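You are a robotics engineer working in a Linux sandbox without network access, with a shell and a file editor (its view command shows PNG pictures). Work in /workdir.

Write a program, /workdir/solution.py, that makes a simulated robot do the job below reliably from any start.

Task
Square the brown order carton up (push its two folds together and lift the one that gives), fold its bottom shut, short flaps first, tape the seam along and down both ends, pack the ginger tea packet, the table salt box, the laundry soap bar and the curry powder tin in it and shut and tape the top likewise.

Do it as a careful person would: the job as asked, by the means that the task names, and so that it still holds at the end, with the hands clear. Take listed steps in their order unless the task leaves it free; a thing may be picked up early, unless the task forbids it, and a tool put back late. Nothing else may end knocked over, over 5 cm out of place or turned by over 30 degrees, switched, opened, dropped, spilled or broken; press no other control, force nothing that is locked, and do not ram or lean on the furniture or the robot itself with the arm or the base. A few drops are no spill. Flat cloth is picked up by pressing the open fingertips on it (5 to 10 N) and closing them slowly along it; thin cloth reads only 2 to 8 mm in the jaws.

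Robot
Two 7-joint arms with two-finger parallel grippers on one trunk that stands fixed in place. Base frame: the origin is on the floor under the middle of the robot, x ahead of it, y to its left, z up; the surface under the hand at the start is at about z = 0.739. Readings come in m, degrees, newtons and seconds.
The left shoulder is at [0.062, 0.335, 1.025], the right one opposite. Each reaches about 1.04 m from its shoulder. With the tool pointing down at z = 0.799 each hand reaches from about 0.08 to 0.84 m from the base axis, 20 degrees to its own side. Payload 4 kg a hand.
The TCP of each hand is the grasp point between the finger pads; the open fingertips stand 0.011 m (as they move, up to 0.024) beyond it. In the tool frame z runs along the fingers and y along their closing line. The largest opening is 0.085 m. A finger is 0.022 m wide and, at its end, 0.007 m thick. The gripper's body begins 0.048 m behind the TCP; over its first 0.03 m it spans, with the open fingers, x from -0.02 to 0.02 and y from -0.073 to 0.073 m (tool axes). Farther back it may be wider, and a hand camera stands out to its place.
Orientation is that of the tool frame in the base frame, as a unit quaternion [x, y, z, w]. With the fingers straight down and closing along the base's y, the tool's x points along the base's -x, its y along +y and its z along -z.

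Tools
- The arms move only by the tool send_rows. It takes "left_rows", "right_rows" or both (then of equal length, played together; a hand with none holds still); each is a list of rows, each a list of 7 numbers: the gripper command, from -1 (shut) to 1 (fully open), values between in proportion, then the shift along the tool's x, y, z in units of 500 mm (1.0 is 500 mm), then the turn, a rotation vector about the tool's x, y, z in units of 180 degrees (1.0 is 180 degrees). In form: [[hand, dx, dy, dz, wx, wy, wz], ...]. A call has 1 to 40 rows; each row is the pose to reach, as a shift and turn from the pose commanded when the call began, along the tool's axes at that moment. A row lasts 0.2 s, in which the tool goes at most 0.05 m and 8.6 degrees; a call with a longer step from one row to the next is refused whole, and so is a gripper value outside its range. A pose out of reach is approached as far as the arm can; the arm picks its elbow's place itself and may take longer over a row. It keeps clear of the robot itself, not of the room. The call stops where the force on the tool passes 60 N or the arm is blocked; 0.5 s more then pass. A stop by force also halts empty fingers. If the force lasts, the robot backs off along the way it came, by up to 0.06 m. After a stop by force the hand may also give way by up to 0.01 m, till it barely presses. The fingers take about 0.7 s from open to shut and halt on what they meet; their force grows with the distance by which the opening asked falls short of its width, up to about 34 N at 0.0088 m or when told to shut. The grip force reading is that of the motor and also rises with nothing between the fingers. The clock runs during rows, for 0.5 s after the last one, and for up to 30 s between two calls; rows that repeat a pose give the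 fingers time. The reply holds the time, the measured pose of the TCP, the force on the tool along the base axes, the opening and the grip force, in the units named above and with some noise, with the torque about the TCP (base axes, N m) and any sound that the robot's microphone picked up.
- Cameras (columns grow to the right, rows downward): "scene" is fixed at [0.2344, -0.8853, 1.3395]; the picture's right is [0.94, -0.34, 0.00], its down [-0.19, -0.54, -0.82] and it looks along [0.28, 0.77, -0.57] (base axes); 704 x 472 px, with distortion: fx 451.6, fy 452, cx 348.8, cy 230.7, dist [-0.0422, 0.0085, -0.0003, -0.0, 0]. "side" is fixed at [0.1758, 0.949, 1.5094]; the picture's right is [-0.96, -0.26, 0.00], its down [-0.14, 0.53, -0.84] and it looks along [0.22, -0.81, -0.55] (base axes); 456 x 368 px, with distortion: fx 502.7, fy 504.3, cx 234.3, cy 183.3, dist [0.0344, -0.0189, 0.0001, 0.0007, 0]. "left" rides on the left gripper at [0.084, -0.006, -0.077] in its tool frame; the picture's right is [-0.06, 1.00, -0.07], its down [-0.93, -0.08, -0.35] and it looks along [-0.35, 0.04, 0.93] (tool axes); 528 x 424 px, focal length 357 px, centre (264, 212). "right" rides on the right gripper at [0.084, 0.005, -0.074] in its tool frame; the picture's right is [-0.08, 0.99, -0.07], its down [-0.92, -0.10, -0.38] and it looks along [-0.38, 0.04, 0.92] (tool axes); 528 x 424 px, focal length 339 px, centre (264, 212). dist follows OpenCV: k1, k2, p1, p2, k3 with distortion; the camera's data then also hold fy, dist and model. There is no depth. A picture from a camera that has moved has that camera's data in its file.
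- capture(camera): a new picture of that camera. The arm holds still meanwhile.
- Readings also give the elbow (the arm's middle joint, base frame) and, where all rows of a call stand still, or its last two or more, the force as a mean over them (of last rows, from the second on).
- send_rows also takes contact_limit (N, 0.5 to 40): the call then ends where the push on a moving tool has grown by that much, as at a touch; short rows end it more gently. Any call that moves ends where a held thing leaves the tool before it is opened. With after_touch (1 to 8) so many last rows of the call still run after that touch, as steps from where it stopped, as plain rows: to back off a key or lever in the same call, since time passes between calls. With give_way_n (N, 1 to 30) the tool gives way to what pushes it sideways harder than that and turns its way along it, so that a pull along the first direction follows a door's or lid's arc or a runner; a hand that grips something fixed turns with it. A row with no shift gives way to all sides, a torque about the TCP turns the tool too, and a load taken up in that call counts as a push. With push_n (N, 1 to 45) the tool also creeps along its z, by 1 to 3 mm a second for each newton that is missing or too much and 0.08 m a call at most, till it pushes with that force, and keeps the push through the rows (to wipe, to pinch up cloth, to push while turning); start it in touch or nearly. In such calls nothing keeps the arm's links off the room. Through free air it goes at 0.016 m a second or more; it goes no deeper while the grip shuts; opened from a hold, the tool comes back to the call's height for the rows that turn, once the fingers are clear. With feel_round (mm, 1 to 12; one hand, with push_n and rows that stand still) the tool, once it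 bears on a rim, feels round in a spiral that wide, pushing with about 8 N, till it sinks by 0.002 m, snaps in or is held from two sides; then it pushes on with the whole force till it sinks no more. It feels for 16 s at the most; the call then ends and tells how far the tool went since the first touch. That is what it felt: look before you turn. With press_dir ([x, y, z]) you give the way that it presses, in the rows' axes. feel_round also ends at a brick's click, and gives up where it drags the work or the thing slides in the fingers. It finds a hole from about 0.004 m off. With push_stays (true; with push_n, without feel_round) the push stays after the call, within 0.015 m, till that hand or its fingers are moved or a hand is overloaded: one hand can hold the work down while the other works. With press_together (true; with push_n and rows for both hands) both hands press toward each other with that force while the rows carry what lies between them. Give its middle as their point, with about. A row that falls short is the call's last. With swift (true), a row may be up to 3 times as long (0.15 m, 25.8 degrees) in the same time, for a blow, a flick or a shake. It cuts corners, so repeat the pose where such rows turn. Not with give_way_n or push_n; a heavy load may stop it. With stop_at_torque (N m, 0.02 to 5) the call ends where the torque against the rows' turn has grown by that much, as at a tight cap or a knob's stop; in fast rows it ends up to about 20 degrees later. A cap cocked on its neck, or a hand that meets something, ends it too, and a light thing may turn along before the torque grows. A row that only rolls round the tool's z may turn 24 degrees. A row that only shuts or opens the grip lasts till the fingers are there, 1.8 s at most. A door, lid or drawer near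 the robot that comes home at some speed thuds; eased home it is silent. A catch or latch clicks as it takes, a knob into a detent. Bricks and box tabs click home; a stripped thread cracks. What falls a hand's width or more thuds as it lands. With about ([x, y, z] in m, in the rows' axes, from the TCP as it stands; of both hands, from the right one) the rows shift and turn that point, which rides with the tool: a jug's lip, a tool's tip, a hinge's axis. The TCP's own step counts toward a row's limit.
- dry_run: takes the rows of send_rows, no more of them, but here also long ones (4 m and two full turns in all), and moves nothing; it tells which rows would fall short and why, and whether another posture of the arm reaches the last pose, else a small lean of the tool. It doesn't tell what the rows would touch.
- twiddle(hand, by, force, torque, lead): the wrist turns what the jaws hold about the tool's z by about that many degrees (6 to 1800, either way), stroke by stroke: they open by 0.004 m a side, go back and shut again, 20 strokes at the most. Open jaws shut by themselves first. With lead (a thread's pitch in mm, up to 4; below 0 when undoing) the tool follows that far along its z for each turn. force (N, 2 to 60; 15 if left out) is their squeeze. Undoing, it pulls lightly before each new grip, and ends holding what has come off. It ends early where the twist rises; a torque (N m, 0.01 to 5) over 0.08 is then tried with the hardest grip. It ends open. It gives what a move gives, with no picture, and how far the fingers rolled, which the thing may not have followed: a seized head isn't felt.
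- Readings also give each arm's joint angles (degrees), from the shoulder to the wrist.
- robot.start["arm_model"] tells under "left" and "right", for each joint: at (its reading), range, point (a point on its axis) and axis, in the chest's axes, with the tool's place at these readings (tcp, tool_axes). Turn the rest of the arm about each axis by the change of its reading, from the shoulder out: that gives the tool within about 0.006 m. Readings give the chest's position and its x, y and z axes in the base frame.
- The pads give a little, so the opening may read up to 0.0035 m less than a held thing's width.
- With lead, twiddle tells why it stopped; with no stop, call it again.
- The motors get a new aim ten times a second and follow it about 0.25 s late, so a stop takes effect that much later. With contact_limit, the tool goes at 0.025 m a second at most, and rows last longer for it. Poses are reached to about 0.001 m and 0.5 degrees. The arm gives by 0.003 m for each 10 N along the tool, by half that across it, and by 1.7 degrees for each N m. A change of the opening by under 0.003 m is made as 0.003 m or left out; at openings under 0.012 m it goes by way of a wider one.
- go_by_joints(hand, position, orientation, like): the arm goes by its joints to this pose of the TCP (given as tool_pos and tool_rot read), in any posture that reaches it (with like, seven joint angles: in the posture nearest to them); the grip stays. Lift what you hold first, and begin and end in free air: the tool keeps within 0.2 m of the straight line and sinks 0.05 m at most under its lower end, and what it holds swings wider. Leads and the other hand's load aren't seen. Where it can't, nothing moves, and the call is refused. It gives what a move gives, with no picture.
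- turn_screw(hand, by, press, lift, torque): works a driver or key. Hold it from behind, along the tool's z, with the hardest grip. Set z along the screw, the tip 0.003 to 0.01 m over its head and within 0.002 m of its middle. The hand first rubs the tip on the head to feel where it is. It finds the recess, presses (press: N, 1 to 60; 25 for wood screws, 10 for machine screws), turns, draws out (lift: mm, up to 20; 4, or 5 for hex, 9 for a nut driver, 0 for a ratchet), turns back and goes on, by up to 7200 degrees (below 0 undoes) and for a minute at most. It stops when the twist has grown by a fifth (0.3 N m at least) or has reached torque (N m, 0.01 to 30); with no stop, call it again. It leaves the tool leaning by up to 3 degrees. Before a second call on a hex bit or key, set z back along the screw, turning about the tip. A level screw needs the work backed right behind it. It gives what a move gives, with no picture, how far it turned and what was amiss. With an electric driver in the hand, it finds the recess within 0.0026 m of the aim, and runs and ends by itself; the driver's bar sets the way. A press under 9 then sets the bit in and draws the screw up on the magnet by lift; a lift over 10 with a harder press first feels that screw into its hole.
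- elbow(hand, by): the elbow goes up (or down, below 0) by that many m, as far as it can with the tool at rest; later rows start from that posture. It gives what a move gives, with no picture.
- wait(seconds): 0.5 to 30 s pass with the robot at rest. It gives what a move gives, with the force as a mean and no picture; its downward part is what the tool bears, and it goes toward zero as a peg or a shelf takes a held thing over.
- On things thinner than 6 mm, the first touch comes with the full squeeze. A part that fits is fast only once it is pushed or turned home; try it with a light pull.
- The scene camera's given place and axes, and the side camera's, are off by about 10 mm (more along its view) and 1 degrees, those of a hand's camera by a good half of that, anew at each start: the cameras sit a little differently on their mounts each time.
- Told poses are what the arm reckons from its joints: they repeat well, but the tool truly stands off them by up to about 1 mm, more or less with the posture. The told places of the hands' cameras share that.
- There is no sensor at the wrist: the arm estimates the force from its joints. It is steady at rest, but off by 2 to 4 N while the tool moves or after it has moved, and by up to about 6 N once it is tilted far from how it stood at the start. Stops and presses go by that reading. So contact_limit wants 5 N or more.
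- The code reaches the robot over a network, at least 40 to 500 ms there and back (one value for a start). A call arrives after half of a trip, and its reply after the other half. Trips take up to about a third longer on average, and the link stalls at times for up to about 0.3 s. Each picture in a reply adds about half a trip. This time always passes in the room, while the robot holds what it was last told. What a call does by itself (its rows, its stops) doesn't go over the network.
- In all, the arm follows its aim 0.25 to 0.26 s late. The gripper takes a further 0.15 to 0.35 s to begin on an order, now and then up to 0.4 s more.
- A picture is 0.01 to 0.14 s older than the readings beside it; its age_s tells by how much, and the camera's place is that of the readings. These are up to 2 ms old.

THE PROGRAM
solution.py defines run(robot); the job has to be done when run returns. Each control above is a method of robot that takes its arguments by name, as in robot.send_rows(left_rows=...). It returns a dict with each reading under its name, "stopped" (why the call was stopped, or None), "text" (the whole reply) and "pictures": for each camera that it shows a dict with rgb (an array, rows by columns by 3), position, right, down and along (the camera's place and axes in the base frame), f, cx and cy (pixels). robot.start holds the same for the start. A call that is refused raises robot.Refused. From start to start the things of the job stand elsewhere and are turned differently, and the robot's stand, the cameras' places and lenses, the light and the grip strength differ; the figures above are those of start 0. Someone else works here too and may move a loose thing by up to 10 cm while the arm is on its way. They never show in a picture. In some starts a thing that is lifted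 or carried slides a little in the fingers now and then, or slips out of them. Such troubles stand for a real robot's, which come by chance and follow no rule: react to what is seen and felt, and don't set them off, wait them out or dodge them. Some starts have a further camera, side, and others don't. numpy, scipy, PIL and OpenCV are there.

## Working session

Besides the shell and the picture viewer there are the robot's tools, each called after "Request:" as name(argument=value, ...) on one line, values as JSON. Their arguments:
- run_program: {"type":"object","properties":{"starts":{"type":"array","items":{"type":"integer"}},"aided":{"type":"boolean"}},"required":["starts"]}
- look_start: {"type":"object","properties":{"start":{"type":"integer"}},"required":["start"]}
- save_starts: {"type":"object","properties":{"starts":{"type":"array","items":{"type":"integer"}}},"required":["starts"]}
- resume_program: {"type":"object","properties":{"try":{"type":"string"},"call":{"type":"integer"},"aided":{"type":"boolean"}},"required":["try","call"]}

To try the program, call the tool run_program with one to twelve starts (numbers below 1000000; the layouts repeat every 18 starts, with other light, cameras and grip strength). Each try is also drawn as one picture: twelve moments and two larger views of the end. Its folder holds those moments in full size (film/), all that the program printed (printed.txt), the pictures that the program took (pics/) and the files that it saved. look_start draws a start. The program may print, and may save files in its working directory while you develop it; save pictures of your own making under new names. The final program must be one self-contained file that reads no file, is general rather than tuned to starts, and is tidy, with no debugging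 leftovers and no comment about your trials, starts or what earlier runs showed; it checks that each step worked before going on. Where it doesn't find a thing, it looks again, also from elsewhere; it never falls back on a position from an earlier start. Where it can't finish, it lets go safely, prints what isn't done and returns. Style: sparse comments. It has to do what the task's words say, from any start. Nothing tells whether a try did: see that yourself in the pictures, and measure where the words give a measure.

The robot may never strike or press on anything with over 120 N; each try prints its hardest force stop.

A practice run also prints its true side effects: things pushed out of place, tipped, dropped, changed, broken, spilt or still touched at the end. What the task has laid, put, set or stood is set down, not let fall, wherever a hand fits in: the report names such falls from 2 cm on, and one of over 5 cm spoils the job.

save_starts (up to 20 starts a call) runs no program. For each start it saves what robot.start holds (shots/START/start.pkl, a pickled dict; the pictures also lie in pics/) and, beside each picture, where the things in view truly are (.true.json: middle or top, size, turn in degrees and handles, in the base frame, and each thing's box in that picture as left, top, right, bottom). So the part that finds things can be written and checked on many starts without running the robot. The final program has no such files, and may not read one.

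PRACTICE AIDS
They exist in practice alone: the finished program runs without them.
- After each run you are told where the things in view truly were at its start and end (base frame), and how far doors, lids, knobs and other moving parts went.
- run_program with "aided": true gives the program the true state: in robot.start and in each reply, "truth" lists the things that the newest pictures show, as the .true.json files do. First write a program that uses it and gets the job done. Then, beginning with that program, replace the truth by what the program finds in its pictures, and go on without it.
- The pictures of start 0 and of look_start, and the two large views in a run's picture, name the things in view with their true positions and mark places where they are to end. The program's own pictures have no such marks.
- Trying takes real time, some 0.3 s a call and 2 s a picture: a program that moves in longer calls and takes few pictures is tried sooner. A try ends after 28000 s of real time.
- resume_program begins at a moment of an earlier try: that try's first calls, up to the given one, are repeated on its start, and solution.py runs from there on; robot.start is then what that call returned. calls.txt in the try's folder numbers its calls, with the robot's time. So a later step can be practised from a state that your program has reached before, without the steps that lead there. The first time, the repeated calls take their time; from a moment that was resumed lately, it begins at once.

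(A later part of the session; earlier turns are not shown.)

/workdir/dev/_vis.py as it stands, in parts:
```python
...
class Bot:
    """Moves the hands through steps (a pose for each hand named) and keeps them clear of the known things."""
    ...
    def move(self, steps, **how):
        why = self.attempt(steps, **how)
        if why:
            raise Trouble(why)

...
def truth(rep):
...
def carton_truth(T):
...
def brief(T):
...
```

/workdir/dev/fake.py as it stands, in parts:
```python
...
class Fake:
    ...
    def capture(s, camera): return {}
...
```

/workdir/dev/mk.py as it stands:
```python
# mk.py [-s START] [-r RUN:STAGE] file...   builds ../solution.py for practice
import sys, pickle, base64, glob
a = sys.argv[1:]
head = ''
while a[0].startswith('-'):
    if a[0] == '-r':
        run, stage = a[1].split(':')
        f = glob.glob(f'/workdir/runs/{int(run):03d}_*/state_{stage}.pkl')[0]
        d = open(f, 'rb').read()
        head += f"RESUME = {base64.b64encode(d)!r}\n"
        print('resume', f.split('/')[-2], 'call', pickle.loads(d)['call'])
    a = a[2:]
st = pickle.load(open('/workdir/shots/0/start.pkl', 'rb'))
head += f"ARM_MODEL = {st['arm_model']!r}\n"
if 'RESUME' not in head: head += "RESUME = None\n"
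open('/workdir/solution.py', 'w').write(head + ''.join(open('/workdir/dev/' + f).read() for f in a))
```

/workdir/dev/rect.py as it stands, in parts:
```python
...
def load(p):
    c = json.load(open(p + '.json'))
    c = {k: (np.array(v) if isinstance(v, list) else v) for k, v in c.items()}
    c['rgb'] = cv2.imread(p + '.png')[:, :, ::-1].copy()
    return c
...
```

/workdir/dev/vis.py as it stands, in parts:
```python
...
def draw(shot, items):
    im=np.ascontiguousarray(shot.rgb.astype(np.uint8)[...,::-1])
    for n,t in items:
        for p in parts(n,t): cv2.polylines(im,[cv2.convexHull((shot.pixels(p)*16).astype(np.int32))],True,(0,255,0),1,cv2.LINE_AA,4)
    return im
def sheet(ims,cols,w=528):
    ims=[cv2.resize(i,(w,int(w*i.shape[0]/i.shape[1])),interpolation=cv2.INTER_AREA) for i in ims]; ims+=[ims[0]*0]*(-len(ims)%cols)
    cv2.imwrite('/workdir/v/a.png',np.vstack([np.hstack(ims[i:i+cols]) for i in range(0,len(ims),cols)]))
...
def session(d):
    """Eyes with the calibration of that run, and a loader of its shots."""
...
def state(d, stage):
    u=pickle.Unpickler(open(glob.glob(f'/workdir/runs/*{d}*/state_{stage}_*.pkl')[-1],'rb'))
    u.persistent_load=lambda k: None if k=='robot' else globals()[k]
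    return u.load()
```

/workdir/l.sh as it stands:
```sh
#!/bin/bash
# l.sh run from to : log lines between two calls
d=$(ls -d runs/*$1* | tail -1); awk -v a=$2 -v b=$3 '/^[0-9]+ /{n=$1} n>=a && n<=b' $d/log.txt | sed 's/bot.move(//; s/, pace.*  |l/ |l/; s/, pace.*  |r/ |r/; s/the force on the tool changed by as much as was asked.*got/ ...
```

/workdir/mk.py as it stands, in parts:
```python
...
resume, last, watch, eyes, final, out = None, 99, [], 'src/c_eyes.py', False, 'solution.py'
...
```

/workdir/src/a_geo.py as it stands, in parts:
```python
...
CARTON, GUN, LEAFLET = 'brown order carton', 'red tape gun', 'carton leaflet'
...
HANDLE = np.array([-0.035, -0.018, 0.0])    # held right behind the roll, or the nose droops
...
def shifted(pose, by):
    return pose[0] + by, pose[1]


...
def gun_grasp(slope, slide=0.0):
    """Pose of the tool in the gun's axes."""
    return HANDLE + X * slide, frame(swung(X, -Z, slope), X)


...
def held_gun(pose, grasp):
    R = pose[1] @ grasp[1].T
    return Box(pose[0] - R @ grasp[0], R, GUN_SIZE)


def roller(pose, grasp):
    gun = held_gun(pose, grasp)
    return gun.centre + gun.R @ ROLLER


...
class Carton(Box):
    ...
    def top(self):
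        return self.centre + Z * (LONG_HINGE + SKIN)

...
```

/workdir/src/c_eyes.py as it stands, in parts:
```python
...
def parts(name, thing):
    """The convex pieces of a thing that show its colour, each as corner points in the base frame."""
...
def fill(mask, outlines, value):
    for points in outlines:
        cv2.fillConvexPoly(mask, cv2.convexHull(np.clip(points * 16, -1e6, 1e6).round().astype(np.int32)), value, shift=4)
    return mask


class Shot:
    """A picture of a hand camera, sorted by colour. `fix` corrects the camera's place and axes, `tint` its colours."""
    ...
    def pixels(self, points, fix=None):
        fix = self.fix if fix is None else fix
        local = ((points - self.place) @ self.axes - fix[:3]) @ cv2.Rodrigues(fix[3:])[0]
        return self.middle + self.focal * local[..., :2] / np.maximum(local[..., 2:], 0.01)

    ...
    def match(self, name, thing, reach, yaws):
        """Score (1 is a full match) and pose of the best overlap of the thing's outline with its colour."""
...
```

Request:
run_program(starts=[199], aided=true)

```text
start 199: the program ran to its end; ended at 1974 s after 671 calls; force stops 0; side effects: none; picture: runs/056_start199/film.png
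truly, at the start (base frame, m): brown order carton middle [0.392, -0.12, 0.741], turned -107.0 degrees; ginger tea packet middle [0.412, 0.117, 0.757], turned 32.0 degrees; brown order carton inside top [0.35, -0.107, 0.818], turned -107.0 degrees; table salt box middle [0.573, 0.209, 0.759], turned 16.0 degrees; laundry soap bar middle [0.558, 0.103, 0.756], turned -152.0 degrees; curry powder tin middle [0.43, 0.287, 0.76], turned 84.0 degrees; brown order carton front top flap middle [0.477, -0.145, 0.741], turned to 0.0 degrees (shut 90.0, open 0.0); brown order carton left top flap middle [0.482, -0.115, 0.747], turned to 0.0 degrees (shut 90.0, open 0.0); brown order carton back top flap middle [0.434, -0.289, 0.75], turned to 0.0 degrees (shut 90.0, open 0.0); carton leaflet middle [0.731, -0.244, 0.872], turned -85.0 degrees; brown order carton left wall middle [0.401, -0.091, 0.747], turned to 2.0 degrees (shut 90.0, open 0.0); brown order carton right top flap middle [0.421, -0.316, 0.743], turned to -0.0 degrees (shut 90.0, open 0.0); brown order carton back wall middle [0.349, -0.263, 0.75], turned to 178.0 degrees (shut 90.0, open 0.0); brown order carton right wall middle [0.34, -0.292, 0.743], turned to 2.0 degrees (shut 90.0, open 0.0); brown order carton left bottom flap middle [0.32, -0.066, 0.747], turned to 0.0 degrees (shut 90.0, open 0.0); brown order carton front bottom flap middle [0.307, -0.094, 0.741], turned to 0.0 degrees (shut 90.0, open 0.0)
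truly, at the end (base frame, m): brown order carton middle [0.432, -0.115, 0.791], turned 18.0 degrees; ginger tea packet middle [0.423, -0.201, 0.764], turned -72.0 degrees; brown order carton inside top [0.456, -0.188, 0.747], turned 18.0 degrees; table salt box middle [0.423, -0.198, 0.802], turned -73.0 degrees; laundry soap bar middle [0.494, -0.177, 0.763], turned 107.0 degrees; curry powder tin middle [0.494, -0.174, 0.801], turned 91.0 degrees; brown order carton front top flap middle [0.444, -0.151, 0.842], turned to 90.4 degrees (shut 90.0, open 0.0); brown order carton left top flap middle [0.392, -0.207, 0.838], turned to 90.0 degrees (shut 90.0, open 0.0); brown order carton back top flap middle [0.472, -0.224, 0.842], turned to 90.2 degrees (shut 90.0, open 0.0); brown order carton right top flap middle [0.524, -0.168, 0.838], turned to 90.1 degrees (shut 90.0, open 0.0); brown order carton left wall middle [0.356, -0.22, 0.791], turned to 88.2 degrees (shut 90.0, open 0.0); brown order carton back wall middle [0.483, -0.26, 0.791], turned to 91.8 degrees (shut 90.0, open 0.0); brown order carton right wall middle [0.56, -0.155, 0.791], turned to 88.2 degrees (shut 90.0, open 0.0); brown order carton left bottom flap middle [0.392, -0.207, 0.745], turned to 89.7 degrees (shut 90.0, open 0.0); brown order carton front bottom flap middle [0.444, -0.151, 0.741], turned to 90.0 degrees (shut 90.0, open 0.0); brown order carton right bottom flap middle [0.524, -0.168, 0.745], turned to 89.7 degrees (shut 90.0, open 0.0)
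truly, parts that move: brown order carton front top flap turns from 90 (shut) to 0 (open) degrees: 0 at the start, -80 to 90.5 on the way, 90.4 at the end; brown order carton left top flap turns from 90 (shut) to 0 (open) degrees: 0 at the start, -1.1 to 96.1 on the way, 90 at the end; brown order carton back top flap turns from 90 (shut) to 0 (open) degrees: 0 at the start, -79 to 90.4 on the way, 90.2 at the end; brown order carton left wall turns from 90 (shut) to 0 (open) degrees: 2 at the start, 2 to 134.1 on the way, 88.2 at the end; brown order carton right top flap turns from 90 (shut) to 0 (open) degrees: -0 at the start, -2.3 to 96.2 on the way, 90.1 at the end; brown order carton back wall turns from 90 (shut) to 0 (open) degrees: 178 at the start, 45.9 to 178 on the way, 91.8 at the end; brown order carton right wall turns from 90 (shut) to 0 (open) degrees: 2 at the start, 2 to 134.1 on the way, 88.2 at the end; brown order carton left bottom flap turns from 90 (shut) to 0 (open) degrees: 0 at the start, -0.4 to 94.3 on the way, 89.7 at the end
reached 11 shut and tape the top setbacks 7
```

```bash
cd /workdir && dev/sum.py | cut -c1-1200
```

```text
## 056_start199 layout 1
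[0] !! way view 3742 rS3654q4=146@10/11
[0] !! way park 2166 rS1950q4=143@0/27
[0] station [0.45 -0.16 0.758] 200 90 flat [0.371 -0.192 0.744] in the way 2
[2] best draw_in motion [(2230, ('right', 5, 0))] rS2230q4=144@2/12
[4] best tumble motion [(931, ('right', -30, 40))] rS187q6=106@16/17,r8-tape-1@1/17
[6] GUN slope 79 slide 4 true: nose +6.6 centre [5. -0. 5.]
[6] GUN slope 80 slide 2 true: nose +4.8 centre [4. -0. 3.]
[6] Setback: the tape does not stick
[6] GUN slope 89 slide 0 true: nose +0.6 centre [1. -0. 1.]
[6] GUN slope 89 slide 0 true: nose +1.1 centre [1. -1. 2.]
[7] !! way view 100238 lS100002q6=96@0/29
[9] find 296 s77 s65 f84 f23 brown orde err [1.2 -0. -1.9] dy0.1 corner 88.4 folds [90. 90. 0. -41.] moved [9. -31.] 0
[10] Setback: the fingers missed the curry powder tin
[10] find 369 s124 s98 curry powd err [-0.3 -0.9 -0.6] dy7.0 moved [-71. -64.] 0
[11] GUN slope 82 slide 2 true: nose +4.1 centre [4. -1. 4.]
[11] GUN slope 81 slide 2 true: nose +4.8 centre [4. -1. 4.]
[11] Setback: the tape does not stick
[11] 454 1358s fold_long_flaps:folding, pace=0.012, hold |r F[-2 -1 39] gap0 g18 d[0 2 15]
[11] GUN slope 90 slide 0 true: nose +0.2 centre [0. -1. 1.]
[11] GUN slope 90 slide 0 true: nose +0.4 centre [0. -0. 1.]
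[11] 490 1453s tape:bot.attempt([{'right': shifted(bot |r F[-4 3 -3] gap22 g29 d[-1 1 2] snap
[11] Setback: the tape does not stick
[11] 510 1524s fold_long_flaps:folding, pace=0.012, hold |r F[-5 0 38] gap0 g20 d[-1 1 15]
[11] GUN slope 93 slide -2 true: nose -3.4 centre [-3. -1. -2.]
[11] GUN slope 92 slide -2 true: nose -2.3 centre [-2. -1. -1.]
[11] 550 1626s tape:bot.attempt([{'right': shifted(bot |r F[-3 2 -3] gap22 g29 snap
[11] Setback: the tape does not stick
[11] 554 1638s put:bot.attempt(raised(place, -0.001), |r F[1 3 1] gap22 g29 d[1 0 2] stopped in row 8 (right hand): CONTACT
[11] 570 1697s fold_long_flaps:folding, pace=0.012, hold |r F[-3 0 37] gap0 g19 d[-1 0 15]
[11] GUN slope 93 slide -2 true: nose -2.6 centre [-2. -1. -1.]
[11] GUN slope 89 slide 2 true: nose +0.9 centre [1. -1. 2.]
[11] 607 1793s tape:bot.attempt([{'right': shifted(bot |r F[-3 3 -1] gap22 g29 snap
[11] Setback: the tape does not stick
[11] 628 1865s fold_long_flaps:folding, pace=0.012, hold |r F[-3 -1 38] gap0 g18 d[0 0 15]
[11] GUN slope 94 slide -4 true: nose -4.0 centre [-4. -1. -2.]
[11] GUN slope 91 slide 0 true: nose -1.2 centre [-1. -1. -0.]
[11] 658 1935s tape:bot.attempt([{'right': shifted(bot |r F[-3 1 -4] gap22 g29 snap
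[11] Setback: the tape does not stick
[11] FAILED Traceback (most recent call last):
[11] <run_path>.Trouble: trying again did not help
   felt -2.2 0.8 0.3 tape  -8/1 -5/4 -2/6 -1/7 1/7 2/7 4/7 5/7 -8/2 -5/4R .......... 5/6R -5/3 -2/4R . 2/4R S| -8/3 -5/5 -3/6 -2/7 0/8 1/7 3/8 4/9 -8/2 -5/5R ........... -4/0R -1/2 2/4R S|. -8/2 -5/4 ............ -6/1 -3/1 0/1 3/2 6/5R 8/6 9/6R S| 10/6R -8/2 -5/4 ............ -3/4RR -1/4R S| 2/4RR -8/1 -5/3 ... 0/9 2/11 3/12 5/14 6/15 8/16 9/18 10/19  time 1972s
```

```bash
cd /workdir && W=110 ./l.sh 056_start199 647 653 | sed 's/roll_tape://' | paste - - | cut -c1-130; cat > /tmp/t8.py <<'E'
exec(open('/workdir/dev/vis.py').read())
D=[]
def add(d):
    e,shot,ns=session(d); L=open(glob.glob(f'/workdir/runs/{d}*/log.txt')[0]).read().split('\n'); mount=state(d,1)[2].eyes.mount['right']
    for i,l in enumerate(L):
        if 'GUN slope' in l:
            n=max(int(x.split()[0]) for x in L[:i] if re.match(r'\d+ \d+s',x))+1
            s=shot(n); R=s.axes@mount[1].T; p=s.place-R@mount[0]; t=s.T[GUN]
            D.append((s,(p,R),R.T@(t['centre']-p),R.T@(t['handles'][0]-p)))
    return e
e=add('056_start199')
for f in sorted(glob.glob('/workdir/runs/055_start199/gun_*.pkl'))[::2]:
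    p,R,c,h,pic,fix,tint=pickle.load(open(f,'rb')); G=gun_grasp(80)[1]
    D.append((Shot(pic,e.fix['right'],tint['right']),(p,R),G.T@(c-[-.044,-.018,0]),G.T@(h-[-.044,-.018,0])))
def true_slope(c,h): return 90-math.degrees(math.atan2(c[2]-h[2],c[0]-h[0]))
if __name__=='__main__' and len(sys.argv)==1:
    ims=[]
    for s,pose,c,h in D: print(round(true_slope(c,h),1),((-gun_grasp(true_slope(c,h))[1]@c-HANDLE)*1000).round(1),end='; ')
    for s,pose,c,h in (D[0],D[3],D[14]): ims.append(cv2.convertScaleAbs(draw(s,[(GUN,held_gun(pose,gun_grasp(true_slope(c,h),(-gun_grasp(true_slope(c,h))[1]@c-HANDLE)[0])))]),alpha=2))
    sheet(ims,3,400)
E
python3 /tmp/t8.py
```

```text
647 1912s lay([], up, seam, 0.008) |r F[3 5 -2] gap22 g29 rip	 @ -2 5 R
648 1914s lay([], up, seam, 0.008) |r F[4 4 -3] gap22 g29 rip	 @ -1 6 R
649 1916s lay([], up, seam, 0.008) |r F[5 4 -2] gap22 g28 rip	 @ 0 6 R
650 1921s lay(over, start, -Z) |r F[0 5 14] gap22 g29 d[0 2 9] 	 @ 0 9 
651 1923s lay(over, start, -Z) |r F[0 4 17] gap22 g29 d[0 3 11] 	 @ 2 11 
652 1924s lay(over, start, -Z) |r F[0 5 19] gap22 g29 d[0 3 12] 	 @ 3 12 
653 1926s lay(over, start, -Z) |r F[-1 6 21] gap22 g29 d[-1 3 14] 	 @ 5 14 
85.3 [-1.3  0.2 -0.8]; 84.6 [-1.3  0.3 -0.8]; 89.2 [-0.8  0.2 -1.5]; 89.8 [-1.   1.  -1.7]; 85.8 [-1.6  1.  -1.5]; 85.6 [-1.4  0.9 -1.6]; 89.9 [ 0.2  1.3 -1.7]; 90.1 [ 0.3  0.3 -1.7]; 89.1 [ 1.3  0.6 -0.9]; 89.3 [ 0.9  0.8 -1.4]; 90.2 [ 1.   0.4 -1.4]; 89.6 [ 1.   0.8 -1.3]; 89.8 [ 0.3  0.4 -0.8]; 89.6 [ 0.8  0.7 -1.2]; 62.6 [-13.4   0.4  -3.3]; 61.8 [-13.9   1.5  -3.7]; 
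```

View /workdir/v/a.png

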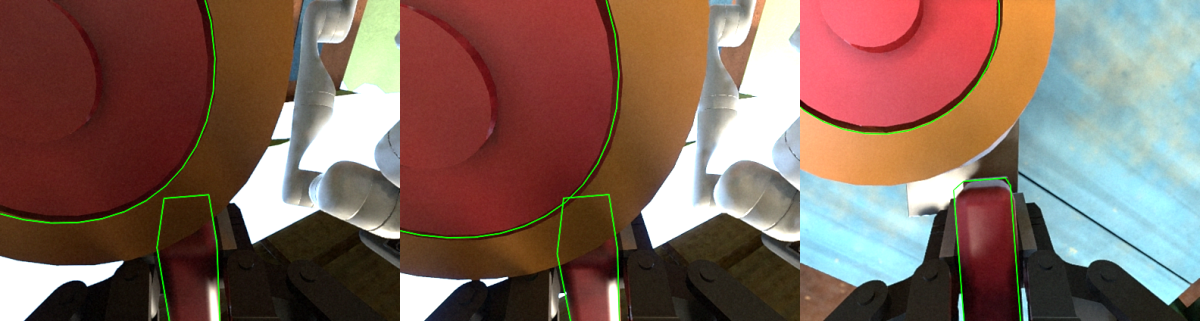

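```bash
cd /workdir && cat > /tmp/t9.py <<'E'
exec(open('/tmp/t8.py').read())
for r,dz,dy,pen in ((.037,0,0,0),(.0365,-.0014,0,0),(.0365,-.0014,.0007,0),(.0365,-.0014,0,150),(.0365,-.002,0,150),(.036,-.0014,0,150)):
    HUB_RADIUS=r; out=[]
    for s,pose,c,h in D[::1]:
        red=np.sign(s.hue[...,0]-s.hue[...,1]-0.35)
        def ov(x):
            g=gun_grasp(x[0],x[1]/1000); g=g[0]+[0,dy,dz],g[1]
            return (fill(np.zeros(red.shape,np.uint8),[s.pixels(parts(GUN,held_gun(pose,g))[1])],1)*red).sum()-pen*abs(x[1])
        t=true_slope(c,h); ts=(-gun_grasp(t)[1]@c-HANDLE)[0]*1000
        x=max(itertools.product(range(int(t)-10,int(t)+11),range(-20,11,2)),key=ov); out.append(f'{x[0]-t:.0f}/{x[1]-ts:.0f}')
    print(r,dz,dy,pen,*out)
E
python3 /tmp/t9.py x
cat > dev/x_p.py <<'E'

def run(robot):
    bot = Bot(robot); bot.jaw['right'] = 0
    p0 = bot.aim['right']; out = []
    for cam in ('left', 'scene'): T = truth(robot.capture(camera=cam))
    c = carton_truth(T)
    print(T.get(GUN), brief(T), 'roller', roller(p0, gun_grasp(90)), c and c.top())
    seam = np.cross(p0[1][:, 2], Z) * -1
    for s in (-8, -16, -22, -16, -8, 0, 8, 16, 24, 32, 40, 50):
        bot.heard = ''
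        bot.move({'right': shifted(p0, seam * s / 1000 - Z * 0.008)}, pace=0.004, deg=3, hold=2)
        out.append(f"{s} {bot.heard}")
    print(seam, ' | '.join(out))
E
./mk.py dev/x_p.py
```

```text
0.037 0 0 0 1/-1 1/-1 3/-1 2/-1 1/-0 1/-1 3/-2 3/-2 4/-3 4/-3 2/-1 2/-1 1/-0 1/-1 3/-3 4/-2
0.0365 -0.0014 0 0 3/-3 0/-1 4/-3 3/-3 3/-2 3/-3 4/-4 4/-4 5/-5 5/-5 3/-3 3/-3 2/-2 2/-3 0/-1 1/-0
0.0365 -0.0014 0.0007 0 -2/1 -2/1 -0/1 -1/1 0/-0 0/-1 0/-0 -0/-0 1/-1 1/-1 -1/1 1/-1 0/-0 0/-1 0/-1 1/-0
0.0365 -0.0014 0 150 -2/1 -2/1 2/-1 1/-1 -2/2 -2/1 2/-2 2/-2 3/-3 3/-3 1/-1 1/-1 2/-2 2/-3 0/-1 1/-0
0.0365 -0.002 0 150 -2/1 -2/1 2/-1 1/-1 -2/2 -2/1 2/-2 2/-2 3/-3 3/-3 1/-1 0/-1 2/-2 0/-1 0/-1 1/-0
0.036 -0.0014 0 150 -1/1 -1/1 5/-3 4/-3 -1/2 -1/1 5/-4 5/-4 6/-5 6/-5 3/-3 3/-3 3/-2 3/-3 -3/1 -2/2
```

Request:
resume_program(try="056_start199", call=650, aided=true)

```text
start 199: the program ran to its end; ended at 1942 s after 14 calls; force stops 0; side effects: order carton front top is still touched; order tape gun is still touched; picture: runs/057_start199/film.png
truly, at the start (base frame, m): brown order carton middle [0.392, -0.12, 0.741], turned -107.0 degrees; ginger tea packet middle [0.412, 0.117, 0.757], turned 32.0 degrees; brown order carton inside top [0.35, -0.107, 0.818], turned -107.0 degrees; table salt box middle [0.573, 0.209, 0.759], turned 16.0 degrees; laundry soap bar middle [0.558, 0.103, 0.756], turned -152.0 degrees; curry powder tin middle [0.43, 0.287, 0.76], turned 84.0 degrees; brown order carton front top flap middle [0.477, -0.145, 0.741], turned to 0.0 degrees (shut 90.0, open 0.0); brown order carton left top flap middle [0.482, -0.115, 0.747], turned to 0.0 degrees (shut 90.0, open 0.0); brown order carton back top flap middle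 [0.434, -0.289, 0.75], turned to 0.0 degrees (shut 90.0, open 0.0); carton leaflet middle [0.731, -0.244, 0.872], turned -85.0 degrees; brown order carton left wall middle [0.401, -0.091, 0.747], turned to 2.0 degrees (shut 90.0, open 0.0); brown order carton right top flap middle [0.421, -0.316, 0.743], turned to -0.0 degrees (shut 90.0, open 0.0); brown order carton back wall middle [0.349, -0.263, 0.75], turned to 178.0 degrees (shut 90.0, open 0.0); brown order carton right wall middle [0.34, -0.292, 0.743], turned to 2.0 degrees (shut 90.0, open 0.0); brown order carton left bottom flap middle [0.32, -0.066, 0.747], turned to 0.0 degrees (shut 90.0, open 0.0); brown order carton front bottom flap middle [0.307, -0.094, 0.741], turned to 0.0 degrees (shut 90.0, open 0.0)
truly, at the end (base frame, m): brown order carton middle [0.433, -0.117, 0.791], turned 19.0 degrees; ginger tea packet middle [0.425, -0.203, 0.764], turned -71.0 degrees; brown order carton inside top [0.457, -0.19, 0.747], turned 19.0 degrees; table salt box middle [0.425, -0.201, 0.802], turned -72.0 degrees; laundry soap bar middle [0.496, -0.178, 0.763], turned 109.0 degrees; curry powder tin middle [0.496, -0.175, 0.801], turned 92.0 degrees; brown order carton left top flap middle [0.394, -0.21, 0.838], turned to 90.1 degrees (shut 90.0, open 0.0); red tape gun middle [0.511, -0.166, 1.004], turned 41.0 degrees; brown order carton front top flap middle [0.445, -0.154, 0.842], turned to 90.4 degrees (shut 90.0, open 0.0); brown order carton back top flap middle [0.474, -0.225, 0.842], turned to 90.2 degrees (shut 90.0, open 0.0); brown order carton left wall middle [0.358, -0.224, 0.791], turned to 88.2 degrees (shut 90.0, open 0.0); brown order carton right top flap middle [0.525, -0.168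, 0.838], turned to 90.1 degrees (shut 90.0, open 0.0); brown order carton back wall middle [0.486, -0.261, 0.791], turned to 91.8 degrees (shut 90.0, open 0.0); brown order carton left bottom flap middle [0.394, -0.21, 0.744], turned to 89.7 degrees (shut 90.0, open 0.0); brown order carton front bottom flap middle [0.445, -0.154, 0.741], turned to 90.0 degrees (shut 90.0, open 0.0); brown order carton back bottom flap middle [0.474, -0.225, 0.741], turned to 90.0 degrees (shut 90.0, open 0.0)
truly, parts that move: brown order carton front top flap turns from 90 (shut) to 0 (open) degrees: 0 at the start, -80 to 90.5 on the way, 90.4 at the end; brown order carton left top flap turns from 90 (shut) to 0 (open) degrees: 0 at the start, -1.1 to 96.1 on the way, 90.1 at the end; brown order carton back top flap turns from 90 (shut) to 0 (open) degrees: 0 at the start, -79 to 90.4 on the way, 90.2 at the end; brown order carton left wall turns from 90 (shut) to 0 (open) degrees: 2 at the start, 2 to 134.1 on the way, 88.2 at the end; brown order carton right top flap turns from 90 (shut) to 0 (open) degrees: -0 at the start, -2.3 to 96.2 on the way, 90.1 at the end; brown order carton back wall turns from 90 (shut) to 0 (open) degrees: 178 at the start, 45.9 to 178 on the way, 91.8 at the end; brown order carton right wall turns from 90 (shut) to 0 (open) degrees: 2 at the start, 2 to 134.1 on the way, 88.2 at the end; brown order carton left bottom flap turns from 90 (shut) to 0 (open) degrees: 0 at the start, -0.4 to 94.3 on the way, 89.7 at the end
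   no carton truth ['inside', 'left top flap', 'front top flap', 'back top flap', 'left wall', 'right top flap', 'back wall', 'left bottom flap', 'front bottom flap', 'back bottom flap']
{'name': 'red tape gun', 'centre': [0.559, -0.152, 1.004], 'size': [0.307, 0.125, 0.058], 'yaw': 49.0, 'tilt': 95, 'foot_top_z': [0.84, 1.167], 'handles': [[0.533, -0.169, 1.093]]} ltf:90 ftf:90 btf:90 rtf:90 lbf:90 fbf:90 bbf:90 [0.433, -0.117, 0.791] y19.0 t90 roller [ 0.532 -0.158  0.859] None
[-0.949 -0.316  0.   ] -8  | -16  | -22  | -16  | -8  | 0  | 8  | 16  | 24  | 32  | 40  | 50
```

```bash
cd /workdir && ls runs/057_start199/pics | grep png; python3 - <<'E'
import cv2,glob,numpy as np
a=cv2.imread(sorted(glob.glob('/workdir/runs/057_start199/pics/*left.png'))[-1]); b=cv2.imread(sorted(glob.glob('/workdir/runs/057_start199/pics/*scene.png'))[-1])
b=cv2.resize(b[100:312,270:470],None,fx=2,fy=2)
cv2.imwrite('/workdir/v/a.png',np.hstack([a,b]))
E
```

```text
717_left.png
718_scene.png
```

View /workdir/v/a.png

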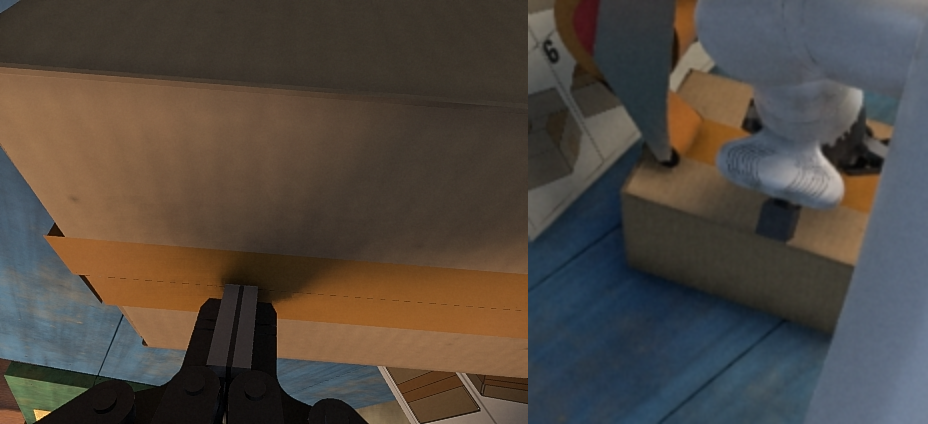

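```bash
cd /workdir && cat > /tmp/t9.py <<'E'
exec(open('/tmp/t8.py').read())
out=[]
for s,pose,c,h in D:
    red = cv2.medianBlur(np.uint8(s.hue[..., 0] - s.hue[..., 1] > 0.35), 7)
    hub = fill(np.zeros_like(red), sorted(cv2.findContours(red, cv2.RETR_EXTERNAL, cv2.CHAIN_APPROX_SIMPLE)[0], key=cv2.contourArea)[-1:], 1)
    depth = cv2.distanceTransform(hub, cv2.DIST_L2, 0) - cv2.distanceTransform(1 - hub, cv2.DIST_L2, 0)
    from scipy.ndimage import map_coordinates
    def misfit(x):
        g=gun_grasp(x[0],x[1]/1000); g=g[0]+[0,x[2]/1000,0],g[1]
        return map_coordinates(depth, s.pixels(parts(GUN,held_gun(pose,g))[1]).T[::-1], order=1)
    t=true_slope(c,h); ts=(-gun_grasp(t)[1]@c-HANDLE)*1000
    r=least_squares(misfit,[90,0,0]); x=r.x
    out.append(f'{x[0]:.1f}({x[0]-t:.1f})/{x[1]-ts[0]:.1f}/{x[2]:.1f} n{(r.fun!=0).sum()} e{np.abs(r.fun).max():.1f};')
print(*out)
E
python3 /tmp/t9.py x
```

```text
83.1(-2.1)/1.4/0.6 n14 e1.4; 83.7(-0.9)/0.9/0.6 n14 e1.1; 89.0(-0.2)/1.4/0.7 n14 e1.2; 89.2(-0.7)/1.5/0.7 n13 e1.1; 84.8(-0.9)/1.2/0.9 n14 e1.2; 84.8(-0.7)/0.9/0.9 n14 e1.0; 90.3(0.3)/0.3/0.7 n14 e1.3; 90.2(0.0)/0.2/0.8 n14 e0.9; 89.4(0.2)/0.1/0.9 n14 e1.2; 89.4(0.1)/0.4/0.9 n14 e1.2; 89.7(-0.5)/0.8/0.7 n14 e1.6; 89.9(0.3)/0.6/0.7 n14 e2.0; 89.1(-0.7)/1.3/0.8 n14 e1.2; 89.4(-0.2)/0.5/0.8 n14 e1.4; 63.0(0.4)/-1.2/-0.3 n13 e4.1; 61.7(-0.1)/-0.2/-0.8 n14 e2.0;
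```

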